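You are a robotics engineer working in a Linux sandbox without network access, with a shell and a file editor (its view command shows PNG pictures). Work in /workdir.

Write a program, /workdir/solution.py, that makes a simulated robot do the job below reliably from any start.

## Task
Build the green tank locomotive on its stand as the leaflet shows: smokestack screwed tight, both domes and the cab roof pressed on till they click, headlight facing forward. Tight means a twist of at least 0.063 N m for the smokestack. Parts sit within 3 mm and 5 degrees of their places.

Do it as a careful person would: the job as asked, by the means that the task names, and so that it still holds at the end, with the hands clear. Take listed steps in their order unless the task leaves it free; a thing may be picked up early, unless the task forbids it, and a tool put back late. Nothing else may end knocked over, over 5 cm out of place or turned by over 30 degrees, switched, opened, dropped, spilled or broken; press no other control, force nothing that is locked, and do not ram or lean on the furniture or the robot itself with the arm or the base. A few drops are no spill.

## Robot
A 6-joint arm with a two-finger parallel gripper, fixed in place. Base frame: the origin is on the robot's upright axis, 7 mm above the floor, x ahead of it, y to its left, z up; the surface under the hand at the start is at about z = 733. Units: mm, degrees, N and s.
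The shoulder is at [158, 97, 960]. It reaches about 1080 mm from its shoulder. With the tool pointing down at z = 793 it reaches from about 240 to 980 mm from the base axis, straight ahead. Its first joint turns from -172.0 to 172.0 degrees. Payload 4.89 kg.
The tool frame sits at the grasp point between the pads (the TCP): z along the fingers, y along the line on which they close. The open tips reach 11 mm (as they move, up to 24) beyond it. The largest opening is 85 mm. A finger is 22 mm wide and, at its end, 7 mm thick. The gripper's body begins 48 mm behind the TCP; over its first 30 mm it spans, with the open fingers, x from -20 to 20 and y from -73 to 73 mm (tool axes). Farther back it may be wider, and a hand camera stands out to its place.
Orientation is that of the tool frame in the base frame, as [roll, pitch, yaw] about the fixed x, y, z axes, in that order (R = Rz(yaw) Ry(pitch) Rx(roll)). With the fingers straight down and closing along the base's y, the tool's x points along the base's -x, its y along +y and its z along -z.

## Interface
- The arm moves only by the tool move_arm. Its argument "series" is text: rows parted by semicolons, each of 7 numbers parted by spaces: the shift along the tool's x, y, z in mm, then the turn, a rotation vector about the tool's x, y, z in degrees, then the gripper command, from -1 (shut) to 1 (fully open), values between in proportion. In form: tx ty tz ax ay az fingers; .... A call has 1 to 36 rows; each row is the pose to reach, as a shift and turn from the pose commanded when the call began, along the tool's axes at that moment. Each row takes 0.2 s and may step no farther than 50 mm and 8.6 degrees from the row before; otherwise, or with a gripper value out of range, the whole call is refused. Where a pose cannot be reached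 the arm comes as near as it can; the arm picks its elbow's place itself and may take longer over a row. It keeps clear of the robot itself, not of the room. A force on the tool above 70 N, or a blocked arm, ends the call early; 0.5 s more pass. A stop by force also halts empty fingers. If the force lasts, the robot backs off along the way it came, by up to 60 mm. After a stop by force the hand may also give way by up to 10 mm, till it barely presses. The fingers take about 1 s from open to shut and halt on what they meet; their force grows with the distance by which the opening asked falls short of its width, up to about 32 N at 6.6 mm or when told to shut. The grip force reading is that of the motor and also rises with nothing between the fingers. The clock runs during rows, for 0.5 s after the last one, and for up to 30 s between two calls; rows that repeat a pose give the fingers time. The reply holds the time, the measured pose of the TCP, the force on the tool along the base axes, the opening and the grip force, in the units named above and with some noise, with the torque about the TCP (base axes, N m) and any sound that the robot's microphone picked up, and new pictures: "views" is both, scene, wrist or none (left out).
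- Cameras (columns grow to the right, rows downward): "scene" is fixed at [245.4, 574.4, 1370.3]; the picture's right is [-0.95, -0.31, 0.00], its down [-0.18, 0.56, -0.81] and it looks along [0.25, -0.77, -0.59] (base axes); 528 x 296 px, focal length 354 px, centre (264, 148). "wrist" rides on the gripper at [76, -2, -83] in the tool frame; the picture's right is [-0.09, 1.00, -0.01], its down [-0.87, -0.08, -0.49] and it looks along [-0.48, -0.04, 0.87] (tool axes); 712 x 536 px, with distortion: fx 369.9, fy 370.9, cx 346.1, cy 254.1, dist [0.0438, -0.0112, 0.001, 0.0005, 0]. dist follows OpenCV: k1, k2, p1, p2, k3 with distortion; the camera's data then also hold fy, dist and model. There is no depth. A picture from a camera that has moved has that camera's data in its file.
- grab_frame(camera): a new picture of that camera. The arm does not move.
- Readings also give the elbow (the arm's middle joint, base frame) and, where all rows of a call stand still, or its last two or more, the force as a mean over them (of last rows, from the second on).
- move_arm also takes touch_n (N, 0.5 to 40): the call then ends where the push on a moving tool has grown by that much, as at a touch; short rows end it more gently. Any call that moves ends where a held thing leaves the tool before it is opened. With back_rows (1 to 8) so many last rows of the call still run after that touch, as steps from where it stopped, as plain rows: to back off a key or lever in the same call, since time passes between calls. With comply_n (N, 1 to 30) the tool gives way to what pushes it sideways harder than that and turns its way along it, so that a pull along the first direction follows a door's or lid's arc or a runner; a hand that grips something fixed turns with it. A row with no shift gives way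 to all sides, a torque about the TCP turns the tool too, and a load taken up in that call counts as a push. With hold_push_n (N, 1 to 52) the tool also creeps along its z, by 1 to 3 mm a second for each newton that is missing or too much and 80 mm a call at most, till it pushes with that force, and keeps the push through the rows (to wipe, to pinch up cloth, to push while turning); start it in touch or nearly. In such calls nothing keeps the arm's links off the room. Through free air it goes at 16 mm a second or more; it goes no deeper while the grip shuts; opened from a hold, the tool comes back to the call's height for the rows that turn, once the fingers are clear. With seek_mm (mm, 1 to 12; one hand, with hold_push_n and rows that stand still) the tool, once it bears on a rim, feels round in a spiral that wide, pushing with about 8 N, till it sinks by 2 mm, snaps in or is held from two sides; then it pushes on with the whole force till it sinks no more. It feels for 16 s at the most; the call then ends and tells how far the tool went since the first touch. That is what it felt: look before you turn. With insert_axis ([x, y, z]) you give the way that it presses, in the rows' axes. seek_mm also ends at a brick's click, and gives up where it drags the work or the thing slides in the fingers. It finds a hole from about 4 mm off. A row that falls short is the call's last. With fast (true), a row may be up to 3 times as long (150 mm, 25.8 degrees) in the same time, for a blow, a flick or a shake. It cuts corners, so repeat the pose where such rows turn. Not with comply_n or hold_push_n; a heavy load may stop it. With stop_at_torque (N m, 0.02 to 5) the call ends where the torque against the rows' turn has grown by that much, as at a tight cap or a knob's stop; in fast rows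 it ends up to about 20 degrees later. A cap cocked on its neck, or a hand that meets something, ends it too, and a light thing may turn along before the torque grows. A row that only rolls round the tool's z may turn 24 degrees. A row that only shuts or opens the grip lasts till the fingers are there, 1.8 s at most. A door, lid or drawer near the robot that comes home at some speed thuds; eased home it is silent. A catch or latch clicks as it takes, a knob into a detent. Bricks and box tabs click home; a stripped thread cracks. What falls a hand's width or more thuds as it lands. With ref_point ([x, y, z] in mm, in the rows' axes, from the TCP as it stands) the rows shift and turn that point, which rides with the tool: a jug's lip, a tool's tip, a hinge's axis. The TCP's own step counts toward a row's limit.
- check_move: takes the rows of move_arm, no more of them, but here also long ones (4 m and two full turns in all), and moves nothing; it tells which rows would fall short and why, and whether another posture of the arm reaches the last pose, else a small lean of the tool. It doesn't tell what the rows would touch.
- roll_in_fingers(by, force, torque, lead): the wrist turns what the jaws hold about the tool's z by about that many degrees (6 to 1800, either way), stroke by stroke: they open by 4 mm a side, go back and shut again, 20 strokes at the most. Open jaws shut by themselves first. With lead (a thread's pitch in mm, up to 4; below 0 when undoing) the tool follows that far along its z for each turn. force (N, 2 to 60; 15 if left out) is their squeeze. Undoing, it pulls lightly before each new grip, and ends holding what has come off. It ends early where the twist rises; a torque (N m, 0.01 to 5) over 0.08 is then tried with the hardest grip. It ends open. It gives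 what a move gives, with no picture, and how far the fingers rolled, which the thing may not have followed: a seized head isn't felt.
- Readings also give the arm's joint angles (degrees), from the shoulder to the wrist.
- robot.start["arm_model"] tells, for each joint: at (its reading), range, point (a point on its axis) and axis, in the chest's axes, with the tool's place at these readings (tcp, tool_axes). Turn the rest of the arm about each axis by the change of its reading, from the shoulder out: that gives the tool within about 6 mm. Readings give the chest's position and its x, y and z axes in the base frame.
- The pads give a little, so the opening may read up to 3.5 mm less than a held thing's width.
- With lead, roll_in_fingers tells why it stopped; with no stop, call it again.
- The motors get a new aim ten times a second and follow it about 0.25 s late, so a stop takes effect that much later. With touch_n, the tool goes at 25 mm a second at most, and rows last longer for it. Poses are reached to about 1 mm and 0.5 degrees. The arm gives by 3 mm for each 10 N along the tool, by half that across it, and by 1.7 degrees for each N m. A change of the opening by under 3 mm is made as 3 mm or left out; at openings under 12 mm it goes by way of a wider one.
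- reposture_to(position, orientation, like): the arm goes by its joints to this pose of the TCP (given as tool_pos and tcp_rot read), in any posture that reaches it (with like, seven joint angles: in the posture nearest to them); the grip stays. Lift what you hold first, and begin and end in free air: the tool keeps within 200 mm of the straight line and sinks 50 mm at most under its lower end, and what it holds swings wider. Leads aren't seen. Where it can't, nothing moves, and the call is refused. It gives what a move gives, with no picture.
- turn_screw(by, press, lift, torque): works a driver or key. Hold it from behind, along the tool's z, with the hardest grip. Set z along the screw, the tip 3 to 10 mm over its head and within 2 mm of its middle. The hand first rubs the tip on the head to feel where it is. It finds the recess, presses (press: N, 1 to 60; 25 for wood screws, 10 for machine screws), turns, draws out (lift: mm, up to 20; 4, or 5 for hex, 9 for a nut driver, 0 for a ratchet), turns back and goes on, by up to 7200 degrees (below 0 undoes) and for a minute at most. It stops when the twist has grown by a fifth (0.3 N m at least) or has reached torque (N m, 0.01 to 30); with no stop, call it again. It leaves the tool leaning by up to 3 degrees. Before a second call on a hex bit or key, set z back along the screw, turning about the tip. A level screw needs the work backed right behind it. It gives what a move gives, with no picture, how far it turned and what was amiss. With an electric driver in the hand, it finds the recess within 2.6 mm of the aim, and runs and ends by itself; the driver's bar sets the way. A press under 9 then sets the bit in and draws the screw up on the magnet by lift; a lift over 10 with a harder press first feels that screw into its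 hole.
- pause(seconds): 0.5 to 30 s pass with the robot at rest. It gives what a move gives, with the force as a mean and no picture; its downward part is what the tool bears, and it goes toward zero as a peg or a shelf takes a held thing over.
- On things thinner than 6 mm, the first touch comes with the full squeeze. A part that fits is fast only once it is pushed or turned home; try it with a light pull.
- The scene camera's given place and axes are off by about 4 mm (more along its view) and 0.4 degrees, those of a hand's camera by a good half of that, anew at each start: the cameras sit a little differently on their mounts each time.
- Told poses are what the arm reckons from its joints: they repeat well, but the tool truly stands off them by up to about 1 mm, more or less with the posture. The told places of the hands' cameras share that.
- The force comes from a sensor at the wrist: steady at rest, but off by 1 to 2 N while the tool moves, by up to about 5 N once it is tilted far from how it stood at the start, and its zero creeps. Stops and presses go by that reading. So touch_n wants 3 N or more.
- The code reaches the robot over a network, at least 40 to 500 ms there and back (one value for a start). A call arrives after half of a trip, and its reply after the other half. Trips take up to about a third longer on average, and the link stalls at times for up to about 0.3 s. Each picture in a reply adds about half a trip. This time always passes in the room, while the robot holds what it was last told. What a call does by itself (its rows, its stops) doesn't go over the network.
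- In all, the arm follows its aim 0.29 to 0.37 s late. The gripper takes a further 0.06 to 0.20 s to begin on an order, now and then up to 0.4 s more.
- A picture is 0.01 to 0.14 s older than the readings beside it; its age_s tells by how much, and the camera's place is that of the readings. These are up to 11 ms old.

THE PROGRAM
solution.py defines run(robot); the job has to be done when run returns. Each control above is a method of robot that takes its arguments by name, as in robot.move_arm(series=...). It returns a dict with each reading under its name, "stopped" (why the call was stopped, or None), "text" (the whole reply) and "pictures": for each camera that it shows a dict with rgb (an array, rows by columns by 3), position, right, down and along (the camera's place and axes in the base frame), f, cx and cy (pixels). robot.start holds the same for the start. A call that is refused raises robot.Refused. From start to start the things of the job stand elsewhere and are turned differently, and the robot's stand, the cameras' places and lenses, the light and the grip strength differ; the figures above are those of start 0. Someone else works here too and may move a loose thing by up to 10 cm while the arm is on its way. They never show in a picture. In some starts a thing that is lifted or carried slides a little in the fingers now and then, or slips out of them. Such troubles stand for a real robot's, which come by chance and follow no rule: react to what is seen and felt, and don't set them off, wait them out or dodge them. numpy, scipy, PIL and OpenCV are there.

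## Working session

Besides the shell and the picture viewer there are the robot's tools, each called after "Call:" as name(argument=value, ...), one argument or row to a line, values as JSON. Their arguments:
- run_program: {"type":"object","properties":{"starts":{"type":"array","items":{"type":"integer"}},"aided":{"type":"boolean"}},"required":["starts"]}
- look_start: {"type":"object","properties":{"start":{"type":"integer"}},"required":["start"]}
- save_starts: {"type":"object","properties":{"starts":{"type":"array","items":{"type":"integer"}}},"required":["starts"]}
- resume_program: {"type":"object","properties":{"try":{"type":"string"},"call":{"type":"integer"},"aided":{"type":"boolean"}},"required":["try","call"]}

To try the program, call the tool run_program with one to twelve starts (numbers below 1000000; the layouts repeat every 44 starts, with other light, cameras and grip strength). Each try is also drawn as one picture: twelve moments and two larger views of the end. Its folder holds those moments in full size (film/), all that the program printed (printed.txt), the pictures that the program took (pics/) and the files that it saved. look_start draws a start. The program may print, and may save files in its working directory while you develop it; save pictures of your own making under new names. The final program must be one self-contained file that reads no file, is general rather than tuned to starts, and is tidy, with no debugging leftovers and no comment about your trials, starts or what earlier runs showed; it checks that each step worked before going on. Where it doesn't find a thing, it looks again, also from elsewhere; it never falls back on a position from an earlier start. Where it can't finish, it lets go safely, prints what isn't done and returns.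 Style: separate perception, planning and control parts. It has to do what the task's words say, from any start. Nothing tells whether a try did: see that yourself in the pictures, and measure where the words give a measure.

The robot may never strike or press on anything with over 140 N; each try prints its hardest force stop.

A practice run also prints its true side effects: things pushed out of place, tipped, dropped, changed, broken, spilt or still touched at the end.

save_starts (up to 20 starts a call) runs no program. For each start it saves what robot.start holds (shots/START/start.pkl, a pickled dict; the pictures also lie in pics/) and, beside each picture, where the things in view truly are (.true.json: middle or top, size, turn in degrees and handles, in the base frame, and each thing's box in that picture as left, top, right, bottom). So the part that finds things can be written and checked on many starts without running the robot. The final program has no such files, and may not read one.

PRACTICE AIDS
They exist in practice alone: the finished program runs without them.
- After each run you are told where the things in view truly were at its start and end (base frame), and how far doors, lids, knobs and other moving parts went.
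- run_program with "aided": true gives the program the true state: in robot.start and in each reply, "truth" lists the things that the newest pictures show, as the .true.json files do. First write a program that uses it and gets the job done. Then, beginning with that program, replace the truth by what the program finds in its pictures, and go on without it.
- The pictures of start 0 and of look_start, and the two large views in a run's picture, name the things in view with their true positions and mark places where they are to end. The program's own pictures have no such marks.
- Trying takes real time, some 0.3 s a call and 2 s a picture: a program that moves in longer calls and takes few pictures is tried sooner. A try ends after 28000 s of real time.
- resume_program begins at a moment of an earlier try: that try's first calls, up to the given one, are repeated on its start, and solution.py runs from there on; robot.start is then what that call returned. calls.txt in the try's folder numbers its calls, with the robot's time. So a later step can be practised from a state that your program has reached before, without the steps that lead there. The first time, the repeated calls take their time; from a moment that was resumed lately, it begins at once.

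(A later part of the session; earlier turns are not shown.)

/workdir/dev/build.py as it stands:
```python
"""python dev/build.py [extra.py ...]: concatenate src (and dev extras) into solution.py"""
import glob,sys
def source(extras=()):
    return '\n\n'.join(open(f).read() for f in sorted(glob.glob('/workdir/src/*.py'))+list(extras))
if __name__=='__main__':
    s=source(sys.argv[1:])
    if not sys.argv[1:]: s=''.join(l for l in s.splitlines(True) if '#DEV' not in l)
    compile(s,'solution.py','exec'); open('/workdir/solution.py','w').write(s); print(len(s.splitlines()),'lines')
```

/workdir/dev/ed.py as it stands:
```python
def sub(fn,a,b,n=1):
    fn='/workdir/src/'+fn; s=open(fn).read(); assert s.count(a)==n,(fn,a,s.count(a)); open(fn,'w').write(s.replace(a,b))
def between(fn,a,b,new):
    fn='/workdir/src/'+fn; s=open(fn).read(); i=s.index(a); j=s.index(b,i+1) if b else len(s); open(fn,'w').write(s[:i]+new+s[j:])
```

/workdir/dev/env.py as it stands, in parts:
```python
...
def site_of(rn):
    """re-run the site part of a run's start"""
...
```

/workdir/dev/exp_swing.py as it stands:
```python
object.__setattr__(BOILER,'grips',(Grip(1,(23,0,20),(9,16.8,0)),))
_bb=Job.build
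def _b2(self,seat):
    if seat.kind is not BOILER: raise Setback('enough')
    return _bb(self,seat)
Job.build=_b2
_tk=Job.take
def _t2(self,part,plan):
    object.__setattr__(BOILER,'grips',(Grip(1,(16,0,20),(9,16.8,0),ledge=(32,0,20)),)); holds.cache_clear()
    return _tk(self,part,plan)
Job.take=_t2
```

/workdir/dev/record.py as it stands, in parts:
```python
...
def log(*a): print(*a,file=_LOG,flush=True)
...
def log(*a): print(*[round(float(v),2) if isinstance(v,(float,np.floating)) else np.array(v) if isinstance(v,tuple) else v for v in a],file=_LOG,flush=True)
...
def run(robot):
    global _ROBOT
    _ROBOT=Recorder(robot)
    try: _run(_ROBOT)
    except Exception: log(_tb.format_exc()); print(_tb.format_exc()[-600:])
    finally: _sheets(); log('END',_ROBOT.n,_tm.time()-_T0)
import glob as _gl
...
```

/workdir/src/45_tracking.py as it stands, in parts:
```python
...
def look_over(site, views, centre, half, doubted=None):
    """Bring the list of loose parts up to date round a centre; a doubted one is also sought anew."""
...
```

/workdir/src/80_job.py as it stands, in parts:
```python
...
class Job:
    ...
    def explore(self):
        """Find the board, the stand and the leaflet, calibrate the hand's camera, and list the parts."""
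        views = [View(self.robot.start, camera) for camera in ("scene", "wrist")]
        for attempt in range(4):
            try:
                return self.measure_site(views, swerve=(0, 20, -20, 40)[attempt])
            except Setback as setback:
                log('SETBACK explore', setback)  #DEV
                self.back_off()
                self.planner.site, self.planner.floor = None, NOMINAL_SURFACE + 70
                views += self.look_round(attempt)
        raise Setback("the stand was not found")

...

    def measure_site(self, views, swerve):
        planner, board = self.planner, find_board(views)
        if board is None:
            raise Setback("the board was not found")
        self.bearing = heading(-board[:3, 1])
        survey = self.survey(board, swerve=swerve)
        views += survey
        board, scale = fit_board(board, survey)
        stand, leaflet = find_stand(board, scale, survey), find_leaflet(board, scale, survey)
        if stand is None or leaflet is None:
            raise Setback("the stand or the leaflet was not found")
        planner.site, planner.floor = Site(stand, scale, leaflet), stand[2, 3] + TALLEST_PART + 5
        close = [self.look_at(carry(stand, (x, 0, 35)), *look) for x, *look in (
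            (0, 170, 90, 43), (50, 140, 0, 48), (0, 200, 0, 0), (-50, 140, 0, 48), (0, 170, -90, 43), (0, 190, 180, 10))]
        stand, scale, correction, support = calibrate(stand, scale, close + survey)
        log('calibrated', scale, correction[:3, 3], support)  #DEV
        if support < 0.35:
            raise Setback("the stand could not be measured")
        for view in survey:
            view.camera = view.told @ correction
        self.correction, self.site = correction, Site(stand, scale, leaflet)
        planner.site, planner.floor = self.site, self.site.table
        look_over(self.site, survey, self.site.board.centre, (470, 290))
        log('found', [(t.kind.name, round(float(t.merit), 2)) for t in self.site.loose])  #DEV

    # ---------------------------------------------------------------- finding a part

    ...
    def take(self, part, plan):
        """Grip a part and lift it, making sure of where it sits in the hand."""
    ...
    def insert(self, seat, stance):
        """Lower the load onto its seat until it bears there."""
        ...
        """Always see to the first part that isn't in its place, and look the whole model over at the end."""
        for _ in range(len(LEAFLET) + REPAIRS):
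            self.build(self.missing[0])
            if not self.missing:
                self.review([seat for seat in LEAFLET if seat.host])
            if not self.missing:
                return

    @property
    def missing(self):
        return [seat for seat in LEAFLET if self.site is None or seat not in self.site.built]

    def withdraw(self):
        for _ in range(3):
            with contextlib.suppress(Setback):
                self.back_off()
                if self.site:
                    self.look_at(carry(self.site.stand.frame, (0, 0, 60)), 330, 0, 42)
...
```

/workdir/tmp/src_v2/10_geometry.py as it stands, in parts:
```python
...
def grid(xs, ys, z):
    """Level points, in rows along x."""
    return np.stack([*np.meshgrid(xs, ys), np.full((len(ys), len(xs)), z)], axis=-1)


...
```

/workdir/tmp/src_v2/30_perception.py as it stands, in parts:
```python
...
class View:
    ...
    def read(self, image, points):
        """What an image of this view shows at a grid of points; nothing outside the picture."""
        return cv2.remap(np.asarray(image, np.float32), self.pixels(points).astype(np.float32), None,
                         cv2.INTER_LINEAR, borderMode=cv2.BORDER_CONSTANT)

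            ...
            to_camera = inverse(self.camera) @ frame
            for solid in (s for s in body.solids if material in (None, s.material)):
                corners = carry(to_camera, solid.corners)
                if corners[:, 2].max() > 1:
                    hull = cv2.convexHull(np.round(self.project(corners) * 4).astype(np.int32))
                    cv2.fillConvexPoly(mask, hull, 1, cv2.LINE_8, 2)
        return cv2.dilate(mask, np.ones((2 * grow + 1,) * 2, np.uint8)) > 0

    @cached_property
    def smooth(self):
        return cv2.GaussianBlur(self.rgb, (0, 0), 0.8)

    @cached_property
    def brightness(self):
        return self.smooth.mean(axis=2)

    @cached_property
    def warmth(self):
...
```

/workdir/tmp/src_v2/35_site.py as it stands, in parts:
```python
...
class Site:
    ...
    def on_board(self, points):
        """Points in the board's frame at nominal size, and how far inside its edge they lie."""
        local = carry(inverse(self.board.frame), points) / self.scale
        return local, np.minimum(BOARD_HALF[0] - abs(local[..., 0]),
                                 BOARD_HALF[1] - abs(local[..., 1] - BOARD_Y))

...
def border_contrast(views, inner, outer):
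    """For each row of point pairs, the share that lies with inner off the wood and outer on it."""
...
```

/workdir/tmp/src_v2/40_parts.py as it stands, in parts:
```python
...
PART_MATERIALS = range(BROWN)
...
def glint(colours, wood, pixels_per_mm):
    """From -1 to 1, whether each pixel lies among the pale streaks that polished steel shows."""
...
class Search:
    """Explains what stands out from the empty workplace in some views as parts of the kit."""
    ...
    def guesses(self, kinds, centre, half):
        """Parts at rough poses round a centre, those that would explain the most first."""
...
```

```bash
cd /workdir && cut -c1-200 runs/030_start24/log.txt | head -24; sed -i 's/Grip(1,(23,0,20)/Grip(1,(20.6,0,20)/' dev/exp_swing.py; python dev/build.py dev/record.py dev/exp_swing.py
```

```text
headlight 0 call 0 1130.3
  former 0.58 0.59 [0.18 1.16]
 located 0.59 [-106.85 -114.89   -0.63] [-0. -0.  1.]
 DRAW out 1.03 29.59
  hand [-0.13  0.36 -0.07 -0.09  0.02  0.06] [-0.02  0.72  0.17 -0.29  0.17 -0.09] [0.63 0.71 0.77] SUNK
  set down -0.89
  former 0.75 0.75 [0.09 0.43]
 located 0.75 [-194.84   59.54    8.54] [-0.  0.  1.]
 plan 11.38 0.75 0.65 27.38 27.38 [ 0.    0.   -1.    4.    0.   27.24]
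  grip 11.38 11.2 56.5 [-0.1  0.3 -0.9] [ 0.24  0.06 -0.28]
  hand [ 0.02 -0.32 -0.    0.    0.29  0.  ] [ 0.03 -0.36 -0.02 -0.01  0.49  0.04] [0.67 0.67 0.67] 
  hand [ 0.06  0.05  0.04 -0.04  0.02  0.06] [ 0.08  0.06  0.03 -0.12  0.13  0.13] [0.69 0.69 0.69] 
  host [-0.15 -0.23  0.05  0.06 -0.05 -0.52] [  0.54 282.05]
  lowered [-0.44  0.02  0.39] [-0.1  0.8 -0.7] 
  model [-0.18 -0.1  -0.08] 0.68 10952.7
  seated left side tank 0.46 1.56 0.83 1087.96
  seated right side tank 0.69 2.01 0.77 657.28
  seated coal bunker 0.81 1.02 0.93 203.57
  seated headlight 0.48 0.63 0.84 463.93
  heading [(0.5, 210), (0.24, 93), (0.38, 117), (0.12, 65)]
  model [0.04 0.11 0.07] 0.67 10928.02
  seated left side tank 0.38 1.59 0.82 1088.13
  seated right side tank 0.67 2.15 0.76 657.26
  seated coal bunker 0.8 0.84 0.92 209.94
2553 lines
```

```bash
cd /workdir && cat src/40_parts.py
```

```text
# ======================================================================================
# Perception: finding loose parts by their colours and edges
# ======================================================================================

# Colours are logarithms of ratios to the mat's: lightness and its spread, tint (red over
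# green, green over blue), and the tint's spread along and across its hue.
COLOURS = {
    GREEN: (-0.96, 0.35, (-0.34, 0.30), 0.18, 0.09), BLACK: (-1.20, 0.33, (0.025, 0.02), 0.05, 0.03),
    BRASS: (-0.70, 0.45, (0.20, 0.82), 0.30, 0.07), RED: (-1.05, 0.35, (0.60, 0.08), 0.22, 0.16),
    STEEL: (-0.42, 0.28, (0.025, 0.04), 0.06, 0.02), GREY: (-0.38, 0.22, (0.022, 0.06), 0.02, 0.01),
    COPPER: (-0.85, 0.40, (0.38, 0.34), 0.20, 0.07), SPOKES: (-1.25, 0.35, (0.55, 0.07), 0.25, 0.16),
    COAL: (-1.15, 0.30, (-0.23, 0.22), 0.20, 0.05), BROWN: (-1.10, 0.35, (0.36, 0.30), 0.14, 0.08),
    MAT: (-0.08, 0.20, (0.001, 0.004), 0.014, 0.008), PLY: (-0.25, 0.28, (0.14, 0.28), 0.15, 0.025)}
PART_MATERIALS = range(BROWN)
STRAY_COLOUR = -4.5


def likelihood(colours, lightness, spread, tint, along, across):
    """The log density of each pixel's colour for a material."""
    hue = unit(tint)
    axes = np.array([(1 / spread, 0, 0), (0, *hue / along), (0, *hue[::-1] * (1, -1) / across)])
    scaled = cv2.transform(colours, np.column_stack([axes, -axes @ (lightness, *tint)]))
    squares = cv2.transform(scaled * scaled, np.ones((1, 3)))
    return np.maximum(-0.5 * squares - math.log(15.75 * spread * along * across), STRAY_COLOUR)


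def colour_evidence(view, site):
    """For each pixel and material, from -1 to 1: whether it shows that rather than the empty workplace."""
    pixels = grid(*map(np.arange, view.size), 1).astype(np.float32)
    rays, eye = cv2.transform(pixels, view.camera[:3, :3] @ np.linalg.inv(view.lens)), view.camera[:3, 3]
    inside = site.on_board(eye + rays * ((site.board.frame[2, 3] - eye[2]) / np.minimum(rays[..., 2:], -0.01)))[1]
    leaflet, model = view.cover(placed([site.leaflet]), 2), view.cover(placed(site.model), 2)
    bare = view.free & ~leaflet & ~model & ~view.cover(placed(site.loose), 2)
    logs = np.log(view.smooth + 10)

    def typical(region, otherwise):
        if region.sum() < 4000:
            return otherwise
        values = logs[region][::7]
        return np.median(values[values.sum(axis=1) >= np.percentile(values.sum(axis=1), 35)], axis=0)

    site.mat = typical(bare & (inside > BOARD_RIM + 3), site.mat)
    site.wood = typical(bare & (inside < -8) & (inside > -45), site.mat + site.wood) - site.mat
    mixing = np.array([(1 / 3, 1 / 3, 1 / 3), (1, -1, 0), (0, 1, -1)])
    colours = cv2.transform(logs, np.column_stack([mixing, -mixing @ site.mat]))
    density = {material: likelihood(colours, *colour) for material, colour in COLOURS.items()}
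    lightness, *tint = mixing @ site.wood
    wood = likelihood(colours, lightness - 0.1, 0.22, tint, 0.05, 0.02)

    ply = view.cover(placed([site.board]), 2, PLY) | (abs(inside + 2) < BOARD_RIM + 5)
    regions = {material: view.cover(placed(site.model), 2, material) for material in density}
    backdrop = np.where(inside < 3, wood, STRAY_COLOUR)
    for material, region in (regions | {MAT: inside > 1, PLY: ply}).items():
        backdrop = np.where(region, np.maximum(backdrop, density[material]), backdrop)
    table = cv2.erode((view.free & ((wood > 0) | (inside > 0))).astype(np.uint8), np.ones((5, 5)))
    if table.any():
        cv2.fillConvexPoly(table, cv2.convexHull(cv2.findNonZero(table)), 1)
    evidence = np.dstack([np.clip((density[material] - backdrop) / 4, -1, 1) for material in PART_MATERIALS])
    shine = glint(colours, np.array(tint), view.focal / (eye[2] - site.board.frame[2, 3]))
    evidence[..., STEEL] = np.maximum(evidence[..., STEEL], np.where(model, -1, shine))
    evidence[..., STEEL] = np.maximum(evidence[..., STEEL], np.where(inside < 15, -0.3, -1))
    return evidence * (view.free & ~leaflet & ((table > 0) | (inside > -30)))[..., None]


def glint(colours, wood, pixels_per_mm):
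    """From -1 to 1, whether each pixel lies among the pale streaks that polished steel shows."""
    size = 2 * round(1.6 * pixels_per_mm) + 1
    disc = cv2.getStructuringElement(cv2.MORPH_ELLIPSE, (size, size))
    streaks = cv2.morphologyEx(colours[..., 0], cv2.MORPH_TOPHAT, disc)
    mirrored_wood = np.clip(colours[..., 1:] @ wood / (wood @ wood), 0, 0.5)[..., None] * wood
    pale = ramp(np.linalg.norm(colours[..., 1:] - mirrored_wood, axis=2), 0.2, 0.1)
    return 2 * pale * ramp(cv2.dilate(streaks * pale, disc), 0.03, 0.12) - 1


def surface(body, eye, count):
    """About count points that a body shows to an eye in its frame, their materials, and the area seen."""
    across = swing(Z, body.centre - eye)
    flat = (body.corners - body.centre) @ across
    low, size = flat.min(axis=0)[:2] * 1.1, np.ptp(flat, axis=0)[:2] * 1.1
    spots = low + size * (np.outer(np.arange(2 * count), (0.7548776662, 0.5698402910)) % 1)
    rays = unit(body.centre + spots @ across[:, :2].T - eye)
    depth, material, _ = body.cast(eye, rays)
    hit = material >= 0
    return eye + rays[hit] * depth[hit, None], material[hit], size.prod() * hit.mean()


def resting(body, up):
    """The pose of a body that lies on z = 0 with its middle over the origin."""
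    frame = pose(swing(up, Z)) @ shift(*-body.centre)
    return shift(z=-carry(frame, body.corners)[:, 2].min()) @ frame


def twins(kind, body, frame):
    """A pose, and those quarter turns of it on the ground that could be mistaken for it."""
    axis = int(abs(frame[2, :3]).argmax())
    period = 90 if axis == kind.spin else max(90, 360 // kind.turns) if axis == 2 else 360
    return [frame, *(frame @ shift(*body.centre) @ turned(AXES[axis], angle) @ shift(*-body.centre)
                     for angle in range(90, period, 90))]


def standing(thing):
    """Ranks rival fits: by merit, by the area they explain, and by whether the part lies as usual."""
    area = surface(thing.body, carry(inverse(thing.frame), thing.centre + 300 * Z), 100)[2]
    usual = abs(angle_between(thing.frame[:3, 2], Z) - angle_between(thing.kind.rests[0], Z)) < 35
    return thing.merit * area ** 0.25 * (1.15 if usual else 1)


@cache
def templates(body, kind):
    """For each way a part may rest: its poses at all headings, their points, the materials and the area."""
    result = []
    for up in kind.rests:
        rest = resting(body, up)
        eyes = carry(inverse(rest), [turn(Z, a) @ (200, 0, 400) for a in range(0, 360, 60)])
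        points, materials, areas = zip(*(surface(body, eye, 16) for eye in eyes))
        period = 15 if kind.spin is not None and abs(up[kind.spin]) == 1 else 360 / kind.turns if abs(up[2]) == 1 else 360
        headings = np.linspace(0, period, math.ceil(period / min(15, 450 / body.radius)), endpoint=False)
        frames = np.array([turned(Z, a) @ rest for a in headings])
        result.append((frames, carry(frames, np.vstack(points)), np.concatenate(materials), np.mean(areas)))
    return result


class Search:
    """Explains what stands out from the empty workplace in some views as parts of the kit."""

    CELL, LAYERS, BORDER = 3.0, 19, 38

    def __init__(self, site, views):
        self.site, self.views = site, views
        self.evidence = [colour_evidence(view, site) for view in views]
        self.found = []

    def colour_score(self, body, frame, count=90):
        """A function that tells, for poses near a frame, how well a body's colours match (-1 to 1)."""
        samples = []
        for view, evidence in zip(self.views, self.evidence):
            if view.read(view.free, carry(frame, body.corners)[None]).mean() > 0.3:
                points, materials, _ = surface(body, carry(inverse(frame), view.camera[:3, 3]), count)
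                clear = in_sight(view.camera[:3, 3], carry(frame, points), self.hiders(body, frame), body.radius / 4)
                if clear.mean() > 0.25:
                    samples.append((view, evidence, points[clear], materials[clear]))
        seen = sum(view.read(view.free, carry(frame, points)[None]).mean() for view, _, points, _ in samples)

        def score(frames):
            total = np.zeros(len(frames))
            for view, evidence, points, materials in samples:
                rarity = np.bincount(materials)[materials] ** -0.5
                values = view.read(evidence, carry(frames, points))[:, np.arange(len(points)), materials]
                total += values @ rarity / rarity.sum()
            return total / max(seen, 0.8)

        return score

    def rate(self, kind, frame):
        """The part at this pose, with its merit: by its colours, its edges and its touch with the ground."""
        body = self.site.bodies[kind]
        colour = self.colour_score(body, frame, 300)(frame[None])[0]
        edges = edge_support(body, frame, self.views, self.hiders(body, frame))[0]
        points = carry(frame, body.wire)
        lowest = [(points[:, 2] - self.site.support(points + aside)).min() for aside in 2 * np.array([X, -X, Y, -Y])]
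        grounded = 0.4 + 0.6 * ramp(max(min(lowest), -max(lowest)), 6, 1)
        return Thing(body, frame, kind, slack=1.5, merit=max(colour, 0) ** 0.5 * edges * grounded)

    def explained(self, thing):
        """How large an area in the views has the colours that a thing would show."""
        total = 0.0
        for view, evidence in zip(self.views, self.evidence):
            if view.shows(thing.centre):
                points, materials, area = surface(thing.body, carry(inverse(thing.frame), view.camera[:3, 3]), 600)
                values = view.read(evidence, carry(thing.frame, points)[None])[0]
                total += area * values[np.arange(len(points)), materials].mean()
        return max(total, 1.0)

    def hiders(self, body, frame):
        centre = carry(frame, body.centre)
        return placed(thing for thing in self.site.model + self.found
                      if thing.body.distance(carry(inverse(thing.frame), centre[None]))[0] < body.radius + 50)

    def refine(self, kind, beliefs):
        """The part that fits best near any of some rough poses."""
        body = self.site.bodies[kind]
        matches = [best_pose(body, belief, self.colour_score(body, belief.frame), 7, 60) for belief in beliefs]
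        fits = [Thing(body, matches[0][0], kind)]
        for belief, (frame, score) in zip(beliefs, matches):
            if score < max(0.2, *(other - 0.12 for _, other in matches)):
                continue
            rivals = [self.rate(kind, fit_edges(body, Belief(twin, belief.spread), self.views, (3, 2, 1.2),
                                                self.hiders(body, twin)))
                      for twin in twins(kind, body, frame)
                      if twin is frame or self.colour_score(body, twin)(twin[None])[0] > 0.5 * score]
            fits.append(max(rivals, key=lambda thing: thing.merit * self.explained(thing) ** 3))
        return max(fits, key=lambda thing: thing.merit)

    def refine_freely(self, thing):
        """The part that fits best near a thing, if it may be propped up or cocked in any way."""
        body, frame = thing.body, thing.frame
        spread = (3, 3, 3, *[min(12, 250 / body.radius)] * 3)
        for _ in range(2):
            hiders, colours = self.hiders(body, frame), self.colour_score(body, frame)
            edges = edge_score(body, frame, self.views, 9, hiders)
            frame = best_pose(body, Belief(frame, spread), lambda frames: colours(frames) + 3 * edges(frames), 14, 300)[0]
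        return self.rate(thing.kind, fit_edges(body, Belief(frame, spread), self.views, (2, 1.2, 0.8), hiders))

    def accept(self, thing):
        self.found.append(thing)
        for view, evidence in zip(self.views, self.evidence):
            evidence[view.cover(placed([thing]), 1)] = 0

    def volume(self, floor):
        """The views' mean evidence in layers of cells above a floor, with an empty border round it."""
        layers = np.zeros((self.LAYERS, *floor.shape[:2], len(PART_MATERIALS)), np.float32)
        for k, layer in enumerate(layers):
            points, seen = floor + Z * (k * self.CELL), np.zeros(floor.shape[:2], np.float32)
            for view, evidence in zip(self.views, self.evidence):
                values = view.read(evidence, points)
                layer += values
                seen += values.any(axis=2)
            layer /= np.maximum(seen, 1.3)[..., None]
        return np.pad(layers, ((0, 0), (self.BORDER,) * 2, (self.BORDER,) * 2, (0, 0)))

    def guesses(self, kinds, centre, half):
        """Parts at rough poses round a centre, those that would explain the most first."""
        site, frame = self.site, pose(self.site.board.frame[:3, :3], centre)
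        floor = carry(frame, grid(*(np.arange(-h, h + 1, self.CELL) for h in half), 0))
        floor[..., 2] = site.support(floor)
        volume = self.volume(floor)
        filled = volume[1:6, self.BORDER:-self.BORDER, self.BORDER:-self.BORDER].max(axis=(0, 3)) > 0.5
        rows, columns = np.nonzero(cv2.blur(filled.astype(np.float32), (7, 7)) > 0.15)
        strides = np.array(volume.strides) // volume.itemsize
        cells = (rows + self.BORDER) * strides[1] + (columns + self.BORDER) * strides[2]
        guesses = []
        for kind in kinds if len(cells) else ():
            for frames, points, materials, area in templates(site.bodies[kind], kind):
                steps = np.minimum(np.round(points[..., ::-1] / self.CELL).astype(int), (self.LAYERS - 1, 99, 99))
                scores = np.array([volume.take(offsets[:, None] + cells).mean(axis=0)
                                   for offsets in steps @ strides[:3] + materials])
                best = np.zeros(floor.shape[:2], np.float32)
                best[rows, columns] = scores.max(axis=0)
                peaks = (best > 0.45 * site.least_merit) & (best == cv2.dilate(best, np.ones((9, 9))))
                for k in np.flatnonzero(peaks[rows, columns]):
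                    place = pose(frame[:3, :3], floor[rows[k], columns[k]]) @ frames[scores[:, k].argmax()]
                    guesses.append(Thing(site.bodies[kind], place, kind, merit=scores[:, k].max() * area))
        return sorted(guesses, key=lambda guess: -guess.merit)

    def run(self, kinds, centre, half):
        """Find parts of these kinds; at each spot the likeliest guesses compete."""
        guesses = self.guesses(kinds, centre, half)
        while guesses:
            lead = guesses[0]
            rivals = [guess for guess in guesses if guess.merit > 0.55 * lead.merit
                      and np.linalg.norm((guess.centre - lead.centre)[:2]) < max(14, 0.7 * lead.body.radius)][:8]
            guesses = [guess for guess in guesses if guess not in rivals]
            fits = [self.refine(guess.kind, self.site.rests(guess.body, guess.frame, 5)) for guess in rivals]
            for fit in sorted(fits, key=standing, reverse=True):
                if fit.merit > self.site.least_merit and not any(fit.overlaps(thing) for thing in self.found):
                    self.accept(fit)
                    guesses = [guess for guess in guesses if not fit.holds(guess.centre, 5)]
        return self.found
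```

Call:
resume_program(
  try="028_start17",
  call=188,
)

```text
start 17: the program ran to its end; ended at 609 s after 37 calls; force stops 0; side effects: none; picture: runs/031_start17/film.png
truly, at the start (base frame, mm): red driving wheelset middle [888.0, -108.0, 768.0], turned -53.0 degrees; red driving wheelset middle [579.0, -167.0, 768.0], turned 12.0 degrees; red driving wheelset middle [581.0, -281.0, 768.0], turned -99.0 degrees; can motor middle [756.0, -106.0, 772.0], turned -105.0 degrees; cylinder block middle [643.0, -226.0, 764.0], turned -170.0 degrees; running board middle [453.0, -315.0, 761.0], turned -141.0 degrees; side tank middle [671.0, -36.0, 768.0], turned -144.0 degrees; side tank middle [683.0, -196.0, 768.0], turned -73.0 degrees; green boiler middle [581.0, -636.0, 777.0], turned -123.0 degrees; green cab middle [343.0, -604.0, 777.0], turned -172.0 degrees; coal bunker middle [369.0, -481.0, 767.0], turned 123.0 degrees; cab roof middle [438.0, -512.0, 762.0], turned 98.0 degrees; smokestack middle [738.0, -375.0, 762.0], turned -47.0 degrees
truly, at the end (base frame, mm): red driving wheelset middle [639.0, -393.0, 785.0], turned -125.0 degrees; red driving wheelset middle [660.0, -365.0, 785.0], turned 56.0 degrees; red driving wheelset middle [679.0, -337.0, 785.0], turned -124.0 degrees; cylinder block middle [696.0, -312.0, 790.0], turned -125.0 degrees; running board middle [657.0, -368.0, 800.0], turned -125.0 degrees; side tank middle [674.0, -382.0, 817.0], turned -124.0 degrees; side tank middle [637.0, -356.0, 817.0], turned -124.0 degrees; green boiler middle [671.0, -348.0, 826.0], turned -125.0 degrees; green cab middle [343.0, -604.0, 777.0], turned -172.0 degrees; coal bunker middle [369.0, -481.0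, 767.0], turned 123.0 degrees; red headlight middle [410.0, -583.0, 762.0], turned -51.0 degrees; cab roof middle [438.0, -512.0, 762.0], turned 98.0 degrees; green sand dome middle [477.0, -547.0, 762.0], turned 148.0 degrees; brass steam dome middle [613.0, -558.0, 764.0], turned -82.0 degrees; locomotive frame stand middle [657.0, -368.0, 783.0], turned -125.0 degrees; tank locomotive kit board middle [618.0, -340.0, 753.0], turned -125.0 degrees
Not done: enough; still to be put on: cab, coal bunker, smokestack, sand dome, steam dome, cab roof, headlight.
```

```bash
cd /workdir && cut -c1-200 runs/031_start17/log.txt; cat > tmp/m.py <<'E'
import sys; sys.path.insert(0,'dev')
from env import *
import resource, tracemalloc
site,R,view,P=site_of('028_start17')
V=[view(n) for n in P[:8]]
print(resource.getrusage(0).ru_maxrss/1e3)
tracemalloc.start()
S=Search(site,V); print(np.array(tracemalloc.get_traced_memory())/1e6,S.evidence[0].dtype); tracemalloc.reset_peak()
g=S.guesses(LARGEST_FIRST,site.board.centre,(470,290)); print(np.array(tracemalloc.get_traced_memory())/1e6,len(g),[round(float(x.merit),1) for x in g[:12]])
print(resource.getrusage(0).ru_maxrss/1e3)
E
python tmp/m.py
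```

```text
boiler 0 call 0 517.3
  former 0.64 0.64 [0.03 0.06]
 located 0.64 [-278.01  -95.44   22.54] [0.   0.01 1.  ]
 plan 31.94 0.2 0.14 47.94 47.94 [ 0.   -0.   -1.   19.58 -0.   39.09]
  grip 31.94 32.8 50.9 [ 0.2 -0.1  0.8] [ 0.44  0.33 -0.32]
  hand [ 0.19 -0.02 -0.3  -0.22 -0.03  0.2 ] [ 0.24 -0.   -0.37 -0.27 -0.02  0.19] [0.55 0.55 0.55] 
  hand [ 0.2   0.13  0.09 -0.15  0.38  0.26] [-0.06  0.24  6.55 -0.01 11.73 -0.01] [0.32 0.33 0.6 ] SLID
  hand [-0.18  0.05 -0.11 -0.09  0.35  0.13] [ 1.05 -0.11  5.66  0.2  10.43 -0.06] [0.27 0.28 0.58] SLID
  hand [-0.17 -0.02 -0.13 -0.08  0.41 -0.07] [ 3.52 -0.25  6.8   0.08 14.18  0.09] [0.25 0.26 0.61] SLID
  host [-0.15 -0.05 -0.01  0.02  0.03 -0.11] [  0.66 824.22]
  lowered [ 0.61 -0.43 18.45] [-0.9 -1.4 -2.5] 
  lowered [-0.2  -0.11  6.75] [-0.7 -2.2  0.8] 
  lowered [ 0.14 -0.24  6.85] [-1.6 -1.7 -1.3] 
  lowered [0.18 0.4  6.36] [-0.2 -2.3  0.7] 
  lowered [-0.17  0.04  2.25] [-0.2 -0.8 -3.6] 
  lowered [ 0.4  -0.78  1.55] [-1.9 -1.3 -1.1] 
  model [-0.03 -0.33 -0.15] 0.62 8825.34
  seated left side tank 0.65 0.74 0.71 1008.51
  seated right side tank 0.57 0.91 0.75 898.41
  seated boiler 0.69 0.18 0.65 2934.2
END 37 127.65
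336.46
[146.55 221.74] float32
[149.5  265.61] 468 [8579.2, 8285.8, 3638.1, 3513.8, 3266.6, 3194.9, 3158.9, 3132.8, 3128.4, 3087.3, 3031.3, 3009.1]
484.74
```

```bash
cd /workdir && tail -3 runs/028_start14/printed.txt; tail -2 runs/028_start14/calls.txt | cut -c1-200; cat runs/028_start14/log.txt | cut -c1-200; free -m; nproc; cat /sys/fs/cgroup/memory.events /sys/fs/cgroup/memory.max 2>/dev/null; dmesg 2>/dev/null | tail -5; grep -n "smooth\b\|brightness\|warmth" src/*.py | grep -v "10_geom\|20_kit"; sed -n 135,275p src/35_site.py; cat src/00_head.py
```

```text
27 40.4 s check_move
28 43.8 s move_arm
calibrated 0.95 [ 0.41 -2.01 -1.97] 0.57
               total        used        free      shared  buff/cache   available
Mem:            3983         360        3512          13         340        3622
Swap:              0           0           0
2
src/30_perception.py:74:    def smooth(self):
src/30_perception.py:78:    def brightness(self):
src/30_perception.py:79:        return self.smooth.mean(axis=2)
src/30_perception.py:82:    def warmth(self):
src/30_perception.py:84:        warmth = np.log(self.smooth[..., 0] + 5) - np.log(self.smooth[..., 2] + 5)
src/30_perception.py:85:        return np.dstack([warmth, self.free & (self.brightness > 40)])
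src/35_site.py:151:        warmth, light = view.read(view.warmth, plane), view.read(view.brightness, plane)
src/35_site.py:152:        woodiness = (2 * ramp(warmth[..., 0], 0.1, 0.4) - 1) * warmth[..., 1]
src/35_site.py:172:        a, b = view.read(view.warmth, inner), view.read(view.warmth, outer)
src/40_parts.py:34:    logs = np.log(view.smooth + 10)
src/45_tracking.py:75:    body = Body([Solid(solid.material, carry(inverse(former) @ thing.frame, solid.corners), solid.smooth)
src/45_tracking.py:77:    shades = [(2 * ramp(view.brightness / np.exp(site.mat.mean()), 0.7, 0.45) - 1) * view.free for view in views]
    def remove(self, part):
        self.loose = [thing for thing in self.loose if thing is not part]
        self.built = {seat: thing for seat, thing in self.built.items() if thing is not part}

    def move_model(self, frame):
        change = frame @ np.linalg.inv(self.stand.frame)
        for thing in self.model:
            thing.frame = change @ thing.frame


def find_board(views):
    """The rough pose of the pale board on the wooden table, with y toward the robot; or None."""
    cell = 6.0
    plane = grid(np.arange(-350, 1300, cell), np.arange(-1200, 1200, cell), NOMINAL_SURFACE)
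    wood = mat = np.zeros(plane.shape[:2], np.float32)
    for view in views:
        warmth, light = view.read(view.warmth, plane), view.read(view.brightness, plane)
        woodiness = (2 * ramp(warmth[..., 0], 0.1, 0.4) - 1) * warmth[..., 1]
        level = np.median(light[woodiness > 0.5]) if (woodiness > 0.5).any() else 100.0
        wood, mat = np.maximum(wood, woodiness), np.maximum(mat, -woodiness * ramp(light / level, 0.6, 0.9))
    window, matches = grid(*[np.arange(-80, 81) * cell] * 2, 0), []
    for angle in np.arange(0, 180, 3.0):
        outside = (abs(window @ turn(Z, angle))[..., :2] - np.multiply(BOARD_HALF, NOMINAL_SCALE)).max(axis=2)
        inner, ring = outside < 0, (outside >= 0) & (outside < 45)
        score = cv2.filter2D(mat - wood, -1, inner / inner.sum() - ring / ring.sum(),
                             borderType=cv2.BORDER_CONSTANT)
        matches.append((score.max(), pose(turn(Z, angle), plane.reshape(-1, 3)[score.argmax()])))
    score, board = max(matches, key=lambda match: match[0])
    if score < 0.45:
        return None
    return board @ turned(Z, 180) if board[:2, 1] @ board[:2, 3] > 0 else board


def border_contrast(views, inner, outer):
    """For each row of point pairs, the share that lies with inner off the wood and outer on it."""
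    contrast, seen = 0, 0.5
    for view in views:
        a, b = view.read(view.warmth, inner), view.read(view.warmth, outer)
        both = a[..., 1] * b[..., 1] > 0.99
        contrast, seen = contrast + both * np.tanh((b[..., 0] - a[..., 0]) / 0.25), seen + both
    return (contrast / seen).mean(axis=1)


def level_poses(frame, trials):
    """A frame shifted by each trial's x, y, z and turned about its own z by the fourth number."""
    return frame @ poses(trials[:, :3], trials[:, 3:4] * Z)


def fit_board(rough, views):
    """The board's pose and the kit's size, from the border between the mat and its wooden rim."""
    half = np.subtract(BOARD_HALF, BOARD_RIM)

    def border(out):
        xs, ys = (np.linspace(-0.95, 0.95, n) * h for n, h in zip((20, 10), half))
        return np.vstack([*grid(xs, span(0, half[1] + out), 0), *grid(span(0, half[0] + out), ys, 0)])

    sides = [np.vstack([border(sign * out) for out in (1, 3, 9, 25)]) for sign in (-1, 1)]

    def score(trials):
        frames, scales = level_poses(rough, trials), NOMINAL_SCALE + trials[:, 4, None, None]
        return border_contrast(views, *(carry(frames, side * scales) for side in sides))

    best = climb(score, (15, 15, 8, 2, 0.03), rounds=18)[0]
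    return level_poses(rough, best[None])[0], NOMINAL_SCALE + best[4]


def rough_calibration(frame, scale, views):
    """Shifts of the stand and of the camera on its mount that explain where each view sees the stand."""
    body, correction = Body(stand_solids(), scale), np.eye(4)
    for reach in (10, 6, 3):
        rows, seen = [0.2 * np.eye(6)], [np.zeros(6)]
        for view in views:
            view.camera = view.told @ correction
            sight = unit(carry(frame, body.centre) - view.camera[:3, 3])
            rows.append((AXES - np.outer(sight, sight)) @ np.hstack([AXES, -view.camera[:3, :3]]))
            seen.append(sideways_shift(body, frame, view, reach))
        step = np.linalg.lstsq(np.vstack(rows), np.concatenate(seen))[0]
        frame, correction = shift(*step[:3]) @ frame, correction @ shift(*step[3:])
    return frame, correction


def calibrate(frame, scale, views):
    """Fit the stand's pose and size together with the error in the hand camera's given place."""
    views = [view for view in views if view.shows(carry(frame, 30 * Z))]
    (frame, correction), nominal = rough_calibration(frame, scale, views), scale
    spread = np.concatenate([(30, 30, 30), np.radians((0.1, 0.1, 10)), (3, 3, 3), np.radians((0.3,) * 3), [0.04]])
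    for reach in (3, 3, 2, 2, 1.5, 1, 1, 1):
        body = Body(stand_solids(), scale)
        for view in views:
            view.camera = view.told @ correction
        drift = np.concatenate([np.zeros(3), np.cross(Z, frame[:3, 2]), step_between(np.eye(4), correction),
                                [scale / nominal - 1]])
        normal, pull = np.diag(spread ** -2), drift / spread ** 2
        for outline, pixels in outlines(body, frame, views, reach):
            points, errors, gradient, support = outline.residuals(frame, 0.4 * pixels)
            camera, arms = outline.view.camera, points - frame[:3, 3]
            seen = gradient @ camera[:3, :3]
            jacobian = np.column_stack([gradient, np.cross(arms, gradient), -seen,
                                        -np.cross(carry(inverse(camera), points), seen),
                                        (arms * gradient).sum(axis=1)])
            weighted = jacobian.T * edge_weights(outline, support, 0.4 * pixels)
            normal += weighted @ jacobian
            pull += weighted @ errors
        step = -np.linalg.solve(normal, pull)
        frame, scale = nudged(frame, step[:6], frame[:3, 3]), scale * (1 + step[12])
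        correction = correction @ nudged(np.eye(4), step[6:12], np.zeros(3))
    return frame, scale, correction, min(edge_support(body, frame, [view])[0] for view in views)


def find_stand(board, scale, views):
    """The stand's pose, trying the board both ways round; or None."""
    body = Body(stand_solids(), scale)
    guesses = [Belief(board @ turned(Z, angle) @ shift(y=-BOARD_Y * scale), (3, 3, 3, 0.1, 0.1, 1))
               for angle in (0, 180)]
    frames = [fit_edges(body, guess, views, (4, 3, 2)) for guess in guesses]
    supports = [edge_support(body, frame, views)[0] for frame in frames]
    return frames[np.argmax(supports)] if max(supports) > 0.45 else None


def find_leaflet(board, scale, views):
    """The leaflet that leans behind the board, told by its white margin against the wood; or None."""
    lean = turned(X, -LEAFLET_SLOPE)
    rough = board @ shift(y=-BOARD_HALF[1] - 45, z=-BOARD_THICKNESS * scale)

    def border(out):
        points = np.vstack([*grid(np.linspace(-190, 190, 20), [out], 0),
                            *grid(span(0, LEAFLET_HALF + out), np.linspace(-10, -90, 8), 0)])
        return np.maximum(carry(lean, points), (-np.inf, -np.inf, 0))

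    sides = [np.vstack([border(sign * out) for out in (2, 6, 18, 45)]) for sign in (-1, 1)]

    def score(trials):
        return border_contrast(views, *(carry(level_poses(rough, trials), side) for side in sides))

    best, contrast = climb(score, (60, 25, 0.01, 4), rounds=14, count=200)
    sheet = Body([box(PAPER, LEAFLET_HALF, (-LEAFLET_HEIGHT, 0), (-4, 0))], spacing=8)
    return Thing(sheet, level_poses(rough, best[None])[0] @ lean, slack=4, merit=contrast) if contrast > 0.2 else None
"""Build the tank locomotive on its stand, step by step as the leaflet shows."""

import contextlib
import itertools
import math
from dataclasses import dataclass, field
from functools import cache, cached_property

import cv2
import numpy as np
from scipy.optimize import linprog
from scipy.spatial import ConvexHull, cKDTree
from scipy.spatial.transform import Rotation
```

```bash
cd /workdir && cat > tmp/e.py <<'E'
import sys; sys.path.insert(0,'dev')
from ed import *
sub('30_perception.py','''    @cached_property
    def smooth''','''    @property
    def smooth''')
sub('30_perception.py','''    @cached_property
    def brightness''','''    @property
    def brightness''')
sub('30_perception.py','''    @cached_property
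    def warmth''','''    @property
    def warmth''')
sub('30_perception.py','''        warmth = np.log(self.smooth[..., 0] + 5) - np.log(self.smooth[..., 2] + 5)
        return np.dstack([warmth, self.free & (self.brightness > 40)])''','''        logs = np.log(self.smooth + 5)
        return np.dstack([logs[..., 0] - logs[..., 2], self.free & (self.brightness > 40)])''')
sub('30_perception.py','''        return cv2.remap(np.asarray(image, np.float32), self.pixels(points).astype(np.float32), None,
                         cv2.INTER_LINEAR, borderMode=cv2.BORDER_CONSTANT)''','''        image = image if image.dtype == np.int16 else np.asarray(image, np.float32)
        return cv2.remap(image, self.pixels(points).astype(np.float32), None, cv2.INTER_LINEAR,
                         borderMode=cv2.BORDER_CONSTANT)''')
between('35_site.py','def border_contrast','def level_poses','''def border_contrast(warmths, inner, outer):
    """For each row of point pairs, the share that the views' warmths show with inner off the wood and outer on it."""
    contrast, seen = 0, 0.5
    for view, warmth in warmths.items():
        a, b = view.read(warmth, inner), view.read(warmth, outer)
        both = a[..., 1] * b[..., 1] > 0.99
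        contrast, seen = contrast + both * np.tanh((b[..., 0] - a[..., 0]) / 0.25), seen + both
    return (contrast / seen).mean(axis=1)


''')
sub('35_site.py',''') for sign in (-1, 1)]
''',''') for sign in (-1, 1)]
    warmths = {view: view.warmth for view in views}
''',2)
sub('35_site.py','return border_contrast(views,','return border_contrast(warmths,',2)
sub('40_parts.py','''STRAY_COLOUR = -4.5
''','''STRAY_COLOUR = -4.5
SURE = 1000             # evidence is kept in whole numbers from -SURE to SURE, to spare memory
''')
between('40_parts.py','def colour_evidence','    leaflet, model','''def board_inset(view, site):
    """For each pixel, how far inside the board's edge its ray meets the board's plane."""
    pixels = grid(*map(np.arange, view.size), 1).astype(np.float32)
    rays, eye = cv2.transform(pixels, view.camera[:3, :3] @ np.linalg.inv(view.lens)), view.camera[:3, 3]
    rays *= (site.board.frame[2, 3] - eye[2]) / np.minimum(rays[..., 2:], -0.01)
    return site.on_board(eye + rays)[1].astype(np.float32)


def colour_evidence(view, site):
    """For each pixel and material, how surely it shows that rather than the empty workplace."""
    inside = board_inset(view, site)
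''')
between('40_parts.py','    evidence = np.dstack([np.clip','def glint','''    weight = np.float32(SURE) * (view.free & ~leaflet & ((table > 0) | (inside > -30)))
    shine = glint(colours, np.array(tint), view.focal / (view.camera[2, 3] - site.board.frame[2, 3]))
    least = {STEEL: np.maximum(np.where(model, -1, shine), np.where(inside < 15, -0.3, -1))}
    return np.dstack([(weight * np.clip((density[material] - backdrop) / 4, least.get(material, -1), 1)).astype(np.int16)
                      for material in PART_MATERIALS])


''')
sub('40_parts.py','                total += values @ rarity / rarity.sum()','                total += values @ rarity / rarity.sum() / SURE')
sub('40_parts.py','materials].mean()\n        return max(total, 1.0)','materials].mean() / SURE\n        return max(total, 1.0)')
between('40_parts.py','        layers = np.zeros((self.LAYERS','    def guesses','''        size, inner = np.array(floor.shape[:2]), slice(self.BORDER, -self.BORDER)
        layers = np.zeros((self.LAYERS, *size + 2 * self.BORDER, len(PART_MATERIALS)), np.int16)
        for k, layer in enumerate(layers):
            points, total, seen = floor + Z * (k * self.CELL), 0, 0
            for view, evidence in zip(self.views, self.evidence):
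                values = view.read(evidence, points)
                total, seen = total + values, seen + values.any(axis=2)
            layer[inner, inner] = total / np.maximum(seen, 1.3)[..., None]
        return layers

''')
sub('40_parts.py','.max(axis=(0, 3)) > 0.5\n','.max(axis=(0, 3)) > SURE / 2\n')
sub('40_parts.py','volume.take(offsets[:, None] + cells).mean(axis=0)','volume.take(offsets[:, None] + cells).mean(axis=0) / SURE')
sub('80_job.py','''                return self.measure_site(views, swerve=(0, 20, -20, 40)[attempt])
''','''                survey = self.measure_site(views, swerve=(0, 20, -20, 40)[attempt])
                look_over(self.site, survey, self.site.board.centre, (470, 290))
                log('found', [(t.kind.name, round(float(t.merit), 2)) for t in self.site.loose])  #DEV
                return
''')
sub('80_job.py','''        look_over(self.site, survey, self.site.board.centre, (470, 290))
        log('found', [(t.kind.name, round(float(t.merit), 2)) for t in self.site.loose])  #DEV

''','''        return survey

''')
sub('80_job.py','''    def measure_site(self, views, swerve):
''','''    def measure_site(self, views, swerve):
        """Find the board, the stand and the leaflet, and calibrate the hand's camera. Gives the survey's views."""
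''')
sub('80_job.py','''"""Find the board, the stand and the leaflet, calibrate the hand's camera, and list the parts."""''','''"""Measure the workplace and list the parts that lie there."""''')
E
python tmp/e.py; sed -i 's/^import resource, tracemalloc/import resource, tracemalloc; print(resource.getrusage(0).ru_maxrss\/1e3)/' tmp/m.py; python tmp/m.py; sed -i "s/finally: _sheets(); log('END',_ROBOT.n,_tm.time()-_T0)/finally: import resource; _m=resource.getrusage(0); _sheets(); log('END',_ROBOT.n,_tm.time()-_T0,'MB',_m.ru_maxrss\/\/1000,'cpu',_m.ru_utime)/" dev/record.py; grep -n "cache" src/*.py
```

```text
94.976
162.004
[ 54.97 114.13] int16
[ 57.97 108.45] 470 [8578.7, 8284.6, 3637.3, 3512.7, 3266.0, 3192.8, 3158.4, 3131.4, 3127.4, 3085.0, 3029.2, 3008.4]
264.932
src/00_head.py:7:from functools import cache, cached_property
src/10_geometry.py:171:    @cached_property
src/10_geometry.py:216:    @cached_property
src/40_parts.py:115:@cache
src/55_planning.py:32:@cache
```

```bash
cd /workdir && python dev/build.py dev/record.py && python -c "import ast;ast.parse(open('solution.py').read())"
```

```text
2553 lines
```

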